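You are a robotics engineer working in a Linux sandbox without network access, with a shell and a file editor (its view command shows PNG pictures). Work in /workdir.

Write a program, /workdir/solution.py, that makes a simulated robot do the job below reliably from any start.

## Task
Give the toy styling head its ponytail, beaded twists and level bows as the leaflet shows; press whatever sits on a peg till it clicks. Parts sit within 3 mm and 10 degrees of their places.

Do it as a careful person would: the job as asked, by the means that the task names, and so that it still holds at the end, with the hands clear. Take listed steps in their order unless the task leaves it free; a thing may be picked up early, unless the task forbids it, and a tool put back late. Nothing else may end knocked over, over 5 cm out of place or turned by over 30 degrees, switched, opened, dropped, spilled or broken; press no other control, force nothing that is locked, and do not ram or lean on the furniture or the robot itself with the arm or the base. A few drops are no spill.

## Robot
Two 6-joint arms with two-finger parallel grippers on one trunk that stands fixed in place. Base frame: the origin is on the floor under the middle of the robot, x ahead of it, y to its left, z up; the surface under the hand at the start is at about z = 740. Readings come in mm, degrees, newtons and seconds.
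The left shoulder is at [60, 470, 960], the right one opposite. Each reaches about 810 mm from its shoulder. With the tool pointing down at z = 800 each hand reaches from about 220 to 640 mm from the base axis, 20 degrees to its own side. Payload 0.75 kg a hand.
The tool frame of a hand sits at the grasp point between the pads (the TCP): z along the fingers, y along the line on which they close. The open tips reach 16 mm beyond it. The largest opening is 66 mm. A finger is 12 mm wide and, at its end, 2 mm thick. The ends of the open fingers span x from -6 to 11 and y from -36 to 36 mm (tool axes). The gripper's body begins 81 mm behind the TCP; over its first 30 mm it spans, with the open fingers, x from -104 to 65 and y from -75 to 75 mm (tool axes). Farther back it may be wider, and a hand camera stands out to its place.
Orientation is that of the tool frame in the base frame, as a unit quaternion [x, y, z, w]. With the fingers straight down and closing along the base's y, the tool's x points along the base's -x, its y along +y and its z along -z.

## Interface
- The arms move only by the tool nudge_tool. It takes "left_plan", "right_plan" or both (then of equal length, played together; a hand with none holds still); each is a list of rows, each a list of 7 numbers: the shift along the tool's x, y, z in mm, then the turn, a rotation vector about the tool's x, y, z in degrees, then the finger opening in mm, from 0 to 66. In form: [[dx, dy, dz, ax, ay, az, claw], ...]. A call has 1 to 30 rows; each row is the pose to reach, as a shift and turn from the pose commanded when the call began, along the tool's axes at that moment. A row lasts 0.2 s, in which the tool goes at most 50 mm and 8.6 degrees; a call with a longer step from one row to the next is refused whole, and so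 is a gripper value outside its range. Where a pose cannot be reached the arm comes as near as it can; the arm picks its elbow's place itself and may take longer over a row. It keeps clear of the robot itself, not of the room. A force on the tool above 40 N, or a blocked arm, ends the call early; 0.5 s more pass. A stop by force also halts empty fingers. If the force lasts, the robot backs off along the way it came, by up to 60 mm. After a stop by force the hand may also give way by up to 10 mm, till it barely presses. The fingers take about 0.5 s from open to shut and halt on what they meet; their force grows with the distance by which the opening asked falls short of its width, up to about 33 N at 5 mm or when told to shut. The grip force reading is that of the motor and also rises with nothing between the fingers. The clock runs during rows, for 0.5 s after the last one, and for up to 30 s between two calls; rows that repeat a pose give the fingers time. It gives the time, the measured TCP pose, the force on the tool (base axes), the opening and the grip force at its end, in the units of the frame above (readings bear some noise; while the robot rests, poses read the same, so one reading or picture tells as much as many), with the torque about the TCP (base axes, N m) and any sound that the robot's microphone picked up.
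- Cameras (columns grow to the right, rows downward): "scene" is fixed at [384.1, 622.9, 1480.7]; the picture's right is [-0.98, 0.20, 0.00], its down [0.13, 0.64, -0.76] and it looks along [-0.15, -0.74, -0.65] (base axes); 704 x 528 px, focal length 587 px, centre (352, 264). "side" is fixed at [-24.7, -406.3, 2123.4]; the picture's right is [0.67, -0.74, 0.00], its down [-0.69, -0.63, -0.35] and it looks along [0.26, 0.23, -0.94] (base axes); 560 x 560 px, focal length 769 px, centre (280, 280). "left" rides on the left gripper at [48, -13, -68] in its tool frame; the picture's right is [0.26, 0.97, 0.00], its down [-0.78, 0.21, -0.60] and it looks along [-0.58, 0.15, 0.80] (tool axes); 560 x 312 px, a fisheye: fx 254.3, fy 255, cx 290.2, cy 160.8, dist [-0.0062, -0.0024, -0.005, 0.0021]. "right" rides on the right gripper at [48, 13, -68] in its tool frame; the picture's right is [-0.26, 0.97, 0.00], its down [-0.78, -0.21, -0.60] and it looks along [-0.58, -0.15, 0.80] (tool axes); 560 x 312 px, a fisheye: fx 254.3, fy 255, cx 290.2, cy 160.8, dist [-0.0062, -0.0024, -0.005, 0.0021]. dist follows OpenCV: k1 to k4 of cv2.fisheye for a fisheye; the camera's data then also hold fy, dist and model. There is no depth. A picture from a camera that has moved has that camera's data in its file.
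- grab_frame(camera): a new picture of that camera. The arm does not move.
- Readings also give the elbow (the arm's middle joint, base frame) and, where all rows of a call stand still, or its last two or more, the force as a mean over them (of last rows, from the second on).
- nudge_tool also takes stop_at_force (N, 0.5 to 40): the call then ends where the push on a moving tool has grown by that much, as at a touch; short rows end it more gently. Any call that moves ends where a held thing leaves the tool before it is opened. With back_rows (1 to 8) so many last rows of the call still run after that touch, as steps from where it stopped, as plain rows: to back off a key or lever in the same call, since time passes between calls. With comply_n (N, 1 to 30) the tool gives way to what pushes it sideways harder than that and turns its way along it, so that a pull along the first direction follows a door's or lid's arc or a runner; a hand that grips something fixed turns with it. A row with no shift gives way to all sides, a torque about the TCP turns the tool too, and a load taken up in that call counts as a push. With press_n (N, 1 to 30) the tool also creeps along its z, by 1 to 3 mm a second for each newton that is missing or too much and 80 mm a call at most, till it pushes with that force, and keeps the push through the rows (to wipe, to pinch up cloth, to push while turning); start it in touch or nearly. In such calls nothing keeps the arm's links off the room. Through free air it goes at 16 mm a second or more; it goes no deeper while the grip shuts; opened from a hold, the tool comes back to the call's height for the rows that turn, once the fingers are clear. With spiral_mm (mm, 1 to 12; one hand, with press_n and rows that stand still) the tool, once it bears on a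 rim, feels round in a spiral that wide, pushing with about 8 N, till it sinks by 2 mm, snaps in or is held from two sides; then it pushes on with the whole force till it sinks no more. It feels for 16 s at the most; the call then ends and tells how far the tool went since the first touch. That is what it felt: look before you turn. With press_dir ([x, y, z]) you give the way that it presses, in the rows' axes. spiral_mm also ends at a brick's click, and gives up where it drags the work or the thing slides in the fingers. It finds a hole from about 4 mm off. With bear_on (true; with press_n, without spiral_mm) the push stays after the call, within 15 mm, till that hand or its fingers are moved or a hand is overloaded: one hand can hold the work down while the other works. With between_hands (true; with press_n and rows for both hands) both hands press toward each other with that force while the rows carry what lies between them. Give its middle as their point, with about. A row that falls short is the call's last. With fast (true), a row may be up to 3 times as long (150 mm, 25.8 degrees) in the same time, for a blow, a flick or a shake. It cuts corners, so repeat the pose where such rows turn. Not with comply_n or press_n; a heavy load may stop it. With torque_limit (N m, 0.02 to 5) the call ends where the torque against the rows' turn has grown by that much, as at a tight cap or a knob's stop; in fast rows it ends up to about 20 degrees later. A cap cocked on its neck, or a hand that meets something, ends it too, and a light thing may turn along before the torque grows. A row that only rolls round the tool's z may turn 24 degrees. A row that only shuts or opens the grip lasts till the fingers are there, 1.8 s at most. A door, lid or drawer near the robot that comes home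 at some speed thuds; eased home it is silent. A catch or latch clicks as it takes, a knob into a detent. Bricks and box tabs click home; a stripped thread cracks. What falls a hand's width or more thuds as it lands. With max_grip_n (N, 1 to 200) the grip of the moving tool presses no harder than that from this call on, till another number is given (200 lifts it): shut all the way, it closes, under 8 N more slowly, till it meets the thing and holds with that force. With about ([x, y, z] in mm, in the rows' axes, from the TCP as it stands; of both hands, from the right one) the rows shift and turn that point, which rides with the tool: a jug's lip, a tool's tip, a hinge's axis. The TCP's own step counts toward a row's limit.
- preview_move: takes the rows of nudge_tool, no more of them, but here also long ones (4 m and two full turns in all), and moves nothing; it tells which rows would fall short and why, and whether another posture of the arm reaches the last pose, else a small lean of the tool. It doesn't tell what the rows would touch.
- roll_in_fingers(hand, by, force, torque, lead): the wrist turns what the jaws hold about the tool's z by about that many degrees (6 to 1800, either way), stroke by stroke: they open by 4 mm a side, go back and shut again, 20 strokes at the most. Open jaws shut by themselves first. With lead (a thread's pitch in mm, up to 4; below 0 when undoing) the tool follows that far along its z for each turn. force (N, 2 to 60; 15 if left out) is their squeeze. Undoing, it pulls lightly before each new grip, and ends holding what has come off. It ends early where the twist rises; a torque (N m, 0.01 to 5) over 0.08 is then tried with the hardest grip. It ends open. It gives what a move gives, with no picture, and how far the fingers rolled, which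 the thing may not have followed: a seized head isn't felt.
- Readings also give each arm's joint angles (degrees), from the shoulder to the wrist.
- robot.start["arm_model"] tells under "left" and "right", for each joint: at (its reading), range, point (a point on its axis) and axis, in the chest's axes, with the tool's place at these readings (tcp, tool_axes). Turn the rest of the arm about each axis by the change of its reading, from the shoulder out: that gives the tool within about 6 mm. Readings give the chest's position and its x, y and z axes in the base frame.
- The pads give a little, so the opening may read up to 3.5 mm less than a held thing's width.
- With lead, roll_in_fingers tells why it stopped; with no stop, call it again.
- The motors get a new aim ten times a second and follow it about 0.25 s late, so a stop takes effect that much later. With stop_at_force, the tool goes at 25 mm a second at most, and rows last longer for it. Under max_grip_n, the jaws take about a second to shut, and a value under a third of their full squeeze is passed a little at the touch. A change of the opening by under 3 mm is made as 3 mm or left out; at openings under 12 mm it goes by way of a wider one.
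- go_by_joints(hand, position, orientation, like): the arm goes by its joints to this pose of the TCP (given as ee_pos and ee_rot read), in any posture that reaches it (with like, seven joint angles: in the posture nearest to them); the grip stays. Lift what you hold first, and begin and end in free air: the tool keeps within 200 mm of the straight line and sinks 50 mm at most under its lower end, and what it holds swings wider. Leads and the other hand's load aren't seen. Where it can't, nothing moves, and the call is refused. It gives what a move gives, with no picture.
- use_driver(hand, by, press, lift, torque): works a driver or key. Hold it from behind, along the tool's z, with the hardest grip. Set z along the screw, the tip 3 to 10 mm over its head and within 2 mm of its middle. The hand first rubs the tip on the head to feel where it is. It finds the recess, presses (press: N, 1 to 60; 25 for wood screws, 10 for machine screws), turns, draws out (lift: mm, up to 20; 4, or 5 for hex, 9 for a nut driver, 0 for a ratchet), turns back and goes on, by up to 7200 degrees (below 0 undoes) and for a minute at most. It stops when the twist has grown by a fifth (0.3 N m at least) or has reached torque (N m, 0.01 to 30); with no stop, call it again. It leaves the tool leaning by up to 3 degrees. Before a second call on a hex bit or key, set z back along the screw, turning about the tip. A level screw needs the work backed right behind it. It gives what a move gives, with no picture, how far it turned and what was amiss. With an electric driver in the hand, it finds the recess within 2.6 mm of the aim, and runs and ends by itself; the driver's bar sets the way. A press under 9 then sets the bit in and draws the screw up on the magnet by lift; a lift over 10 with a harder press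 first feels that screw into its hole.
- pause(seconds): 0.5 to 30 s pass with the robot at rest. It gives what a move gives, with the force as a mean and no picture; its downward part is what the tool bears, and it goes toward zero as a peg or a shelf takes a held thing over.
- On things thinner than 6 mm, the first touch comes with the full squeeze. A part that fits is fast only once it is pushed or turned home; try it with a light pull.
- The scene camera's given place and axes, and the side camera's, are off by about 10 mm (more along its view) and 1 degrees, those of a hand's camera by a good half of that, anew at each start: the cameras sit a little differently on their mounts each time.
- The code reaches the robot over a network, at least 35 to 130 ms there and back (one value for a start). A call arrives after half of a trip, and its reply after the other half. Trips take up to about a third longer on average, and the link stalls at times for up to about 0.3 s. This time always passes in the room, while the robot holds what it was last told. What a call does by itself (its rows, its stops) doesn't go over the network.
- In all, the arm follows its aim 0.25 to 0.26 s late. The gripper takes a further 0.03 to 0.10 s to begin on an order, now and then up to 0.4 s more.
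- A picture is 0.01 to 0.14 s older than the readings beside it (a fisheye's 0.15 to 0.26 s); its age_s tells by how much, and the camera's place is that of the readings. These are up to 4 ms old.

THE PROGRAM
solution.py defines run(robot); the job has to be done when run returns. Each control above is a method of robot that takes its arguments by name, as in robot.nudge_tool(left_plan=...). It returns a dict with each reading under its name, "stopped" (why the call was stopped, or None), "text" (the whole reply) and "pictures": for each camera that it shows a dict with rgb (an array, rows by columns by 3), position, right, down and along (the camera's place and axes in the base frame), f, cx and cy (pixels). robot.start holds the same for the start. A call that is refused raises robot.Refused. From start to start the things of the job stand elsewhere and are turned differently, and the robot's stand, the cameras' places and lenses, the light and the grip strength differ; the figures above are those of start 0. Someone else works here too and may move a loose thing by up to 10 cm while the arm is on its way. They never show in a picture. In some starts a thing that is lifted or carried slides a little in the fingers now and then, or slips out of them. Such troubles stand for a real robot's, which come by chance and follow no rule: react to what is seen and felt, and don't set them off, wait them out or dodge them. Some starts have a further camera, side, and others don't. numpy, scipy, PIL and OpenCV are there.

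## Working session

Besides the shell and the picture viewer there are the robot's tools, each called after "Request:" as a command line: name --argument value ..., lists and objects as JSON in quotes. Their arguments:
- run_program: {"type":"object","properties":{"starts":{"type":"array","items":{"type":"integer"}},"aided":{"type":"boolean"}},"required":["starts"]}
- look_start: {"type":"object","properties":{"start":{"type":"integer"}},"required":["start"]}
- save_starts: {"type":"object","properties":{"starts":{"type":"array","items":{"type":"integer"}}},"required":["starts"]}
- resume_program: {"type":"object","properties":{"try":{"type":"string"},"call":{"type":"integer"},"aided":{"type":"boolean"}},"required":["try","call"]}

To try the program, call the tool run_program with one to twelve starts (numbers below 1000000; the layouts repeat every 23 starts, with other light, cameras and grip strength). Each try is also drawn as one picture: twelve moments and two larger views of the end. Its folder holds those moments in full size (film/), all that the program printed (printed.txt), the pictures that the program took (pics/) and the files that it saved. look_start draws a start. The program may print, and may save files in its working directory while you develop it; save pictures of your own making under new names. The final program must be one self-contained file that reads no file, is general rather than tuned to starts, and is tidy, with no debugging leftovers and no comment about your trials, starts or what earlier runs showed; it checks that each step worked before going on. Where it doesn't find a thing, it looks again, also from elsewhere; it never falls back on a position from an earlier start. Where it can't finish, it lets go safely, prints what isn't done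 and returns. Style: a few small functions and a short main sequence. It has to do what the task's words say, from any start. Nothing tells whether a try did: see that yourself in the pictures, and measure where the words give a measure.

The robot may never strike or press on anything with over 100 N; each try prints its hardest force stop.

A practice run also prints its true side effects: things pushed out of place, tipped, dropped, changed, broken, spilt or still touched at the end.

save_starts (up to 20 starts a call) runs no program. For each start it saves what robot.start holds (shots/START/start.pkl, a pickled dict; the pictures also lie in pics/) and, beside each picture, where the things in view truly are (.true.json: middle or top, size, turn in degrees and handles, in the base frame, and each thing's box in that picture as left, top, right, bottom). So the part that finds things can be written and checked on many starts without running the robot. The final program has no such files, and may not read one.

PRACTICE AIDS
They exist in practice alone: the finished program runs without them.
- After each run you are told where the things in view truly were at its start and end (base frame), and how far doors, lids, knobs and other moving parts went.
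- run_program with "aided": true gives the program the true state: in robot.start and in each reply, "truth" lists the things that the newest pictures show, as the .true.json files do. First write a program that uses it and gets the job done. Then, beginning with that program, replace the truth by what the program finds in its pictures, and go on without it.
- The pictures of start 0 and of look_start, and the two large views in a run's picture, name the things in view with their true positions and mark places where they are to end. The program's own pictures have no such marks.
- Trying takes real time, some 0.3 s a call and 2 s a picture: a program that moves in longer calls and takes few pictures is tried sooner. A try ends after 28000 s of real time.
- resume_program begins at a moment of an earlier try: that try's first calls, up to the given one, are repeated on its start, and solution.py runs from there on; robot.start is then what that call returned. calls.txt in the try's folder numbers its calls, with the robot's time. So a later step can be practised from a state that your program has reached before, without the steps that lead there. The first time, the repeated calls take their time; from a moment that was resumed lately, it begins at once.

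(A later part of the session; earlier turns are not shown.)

View /workdir/runs/039_start605319/film.png

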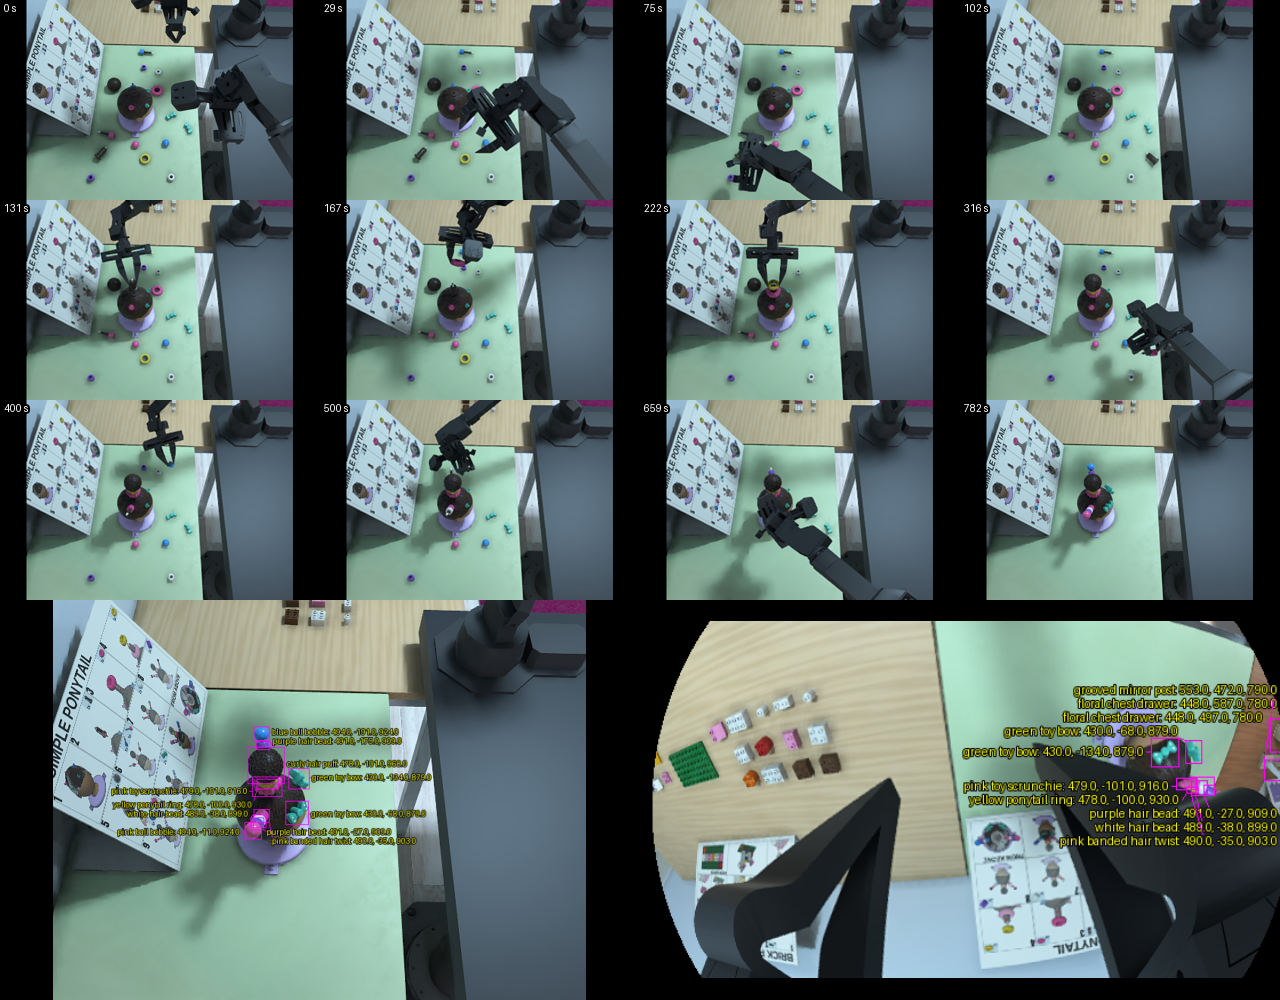

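View /workdir/runs/039_start401077/film.png

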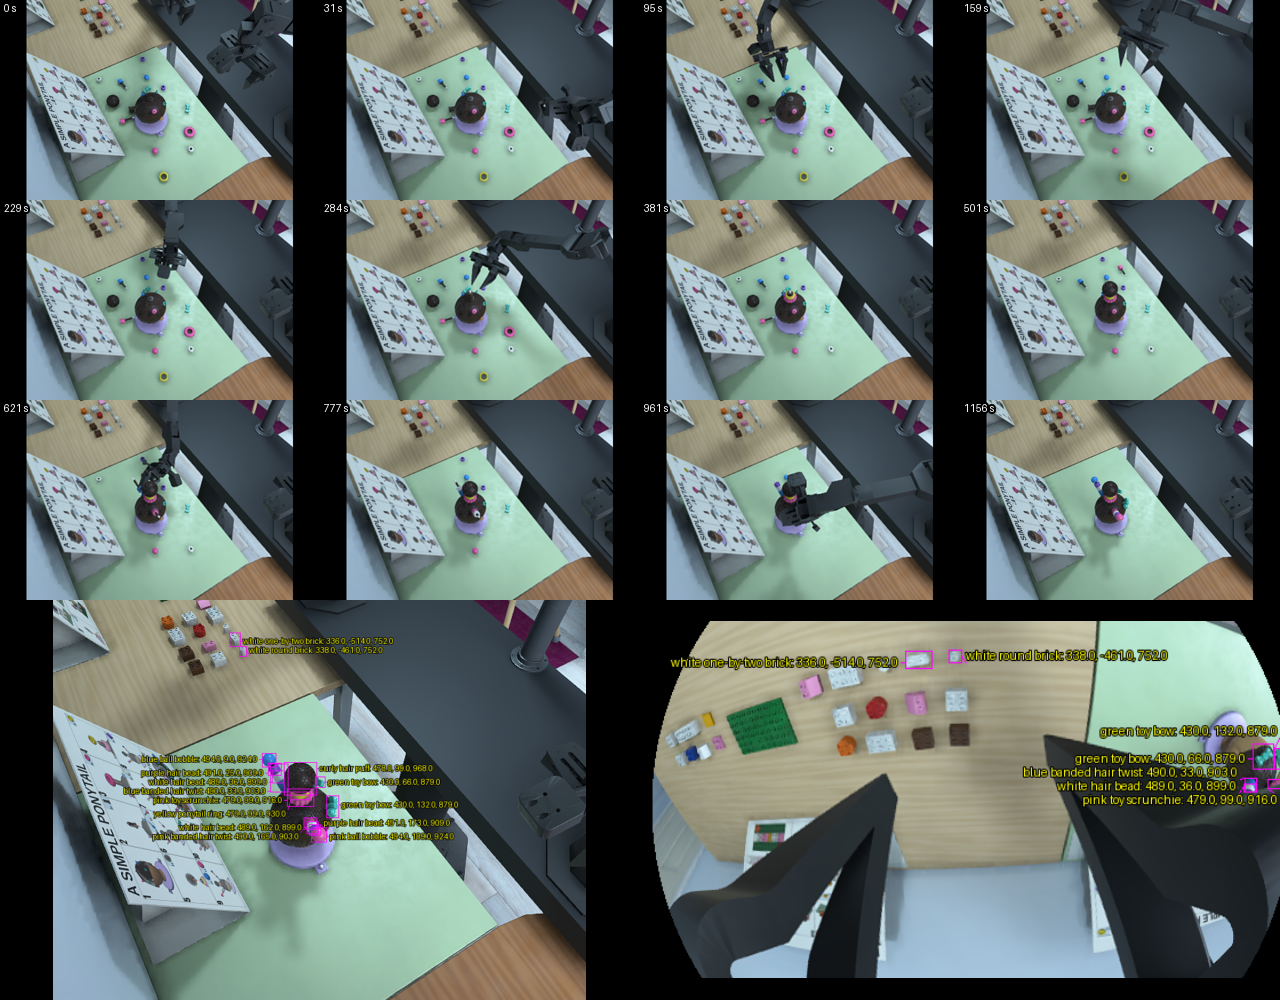

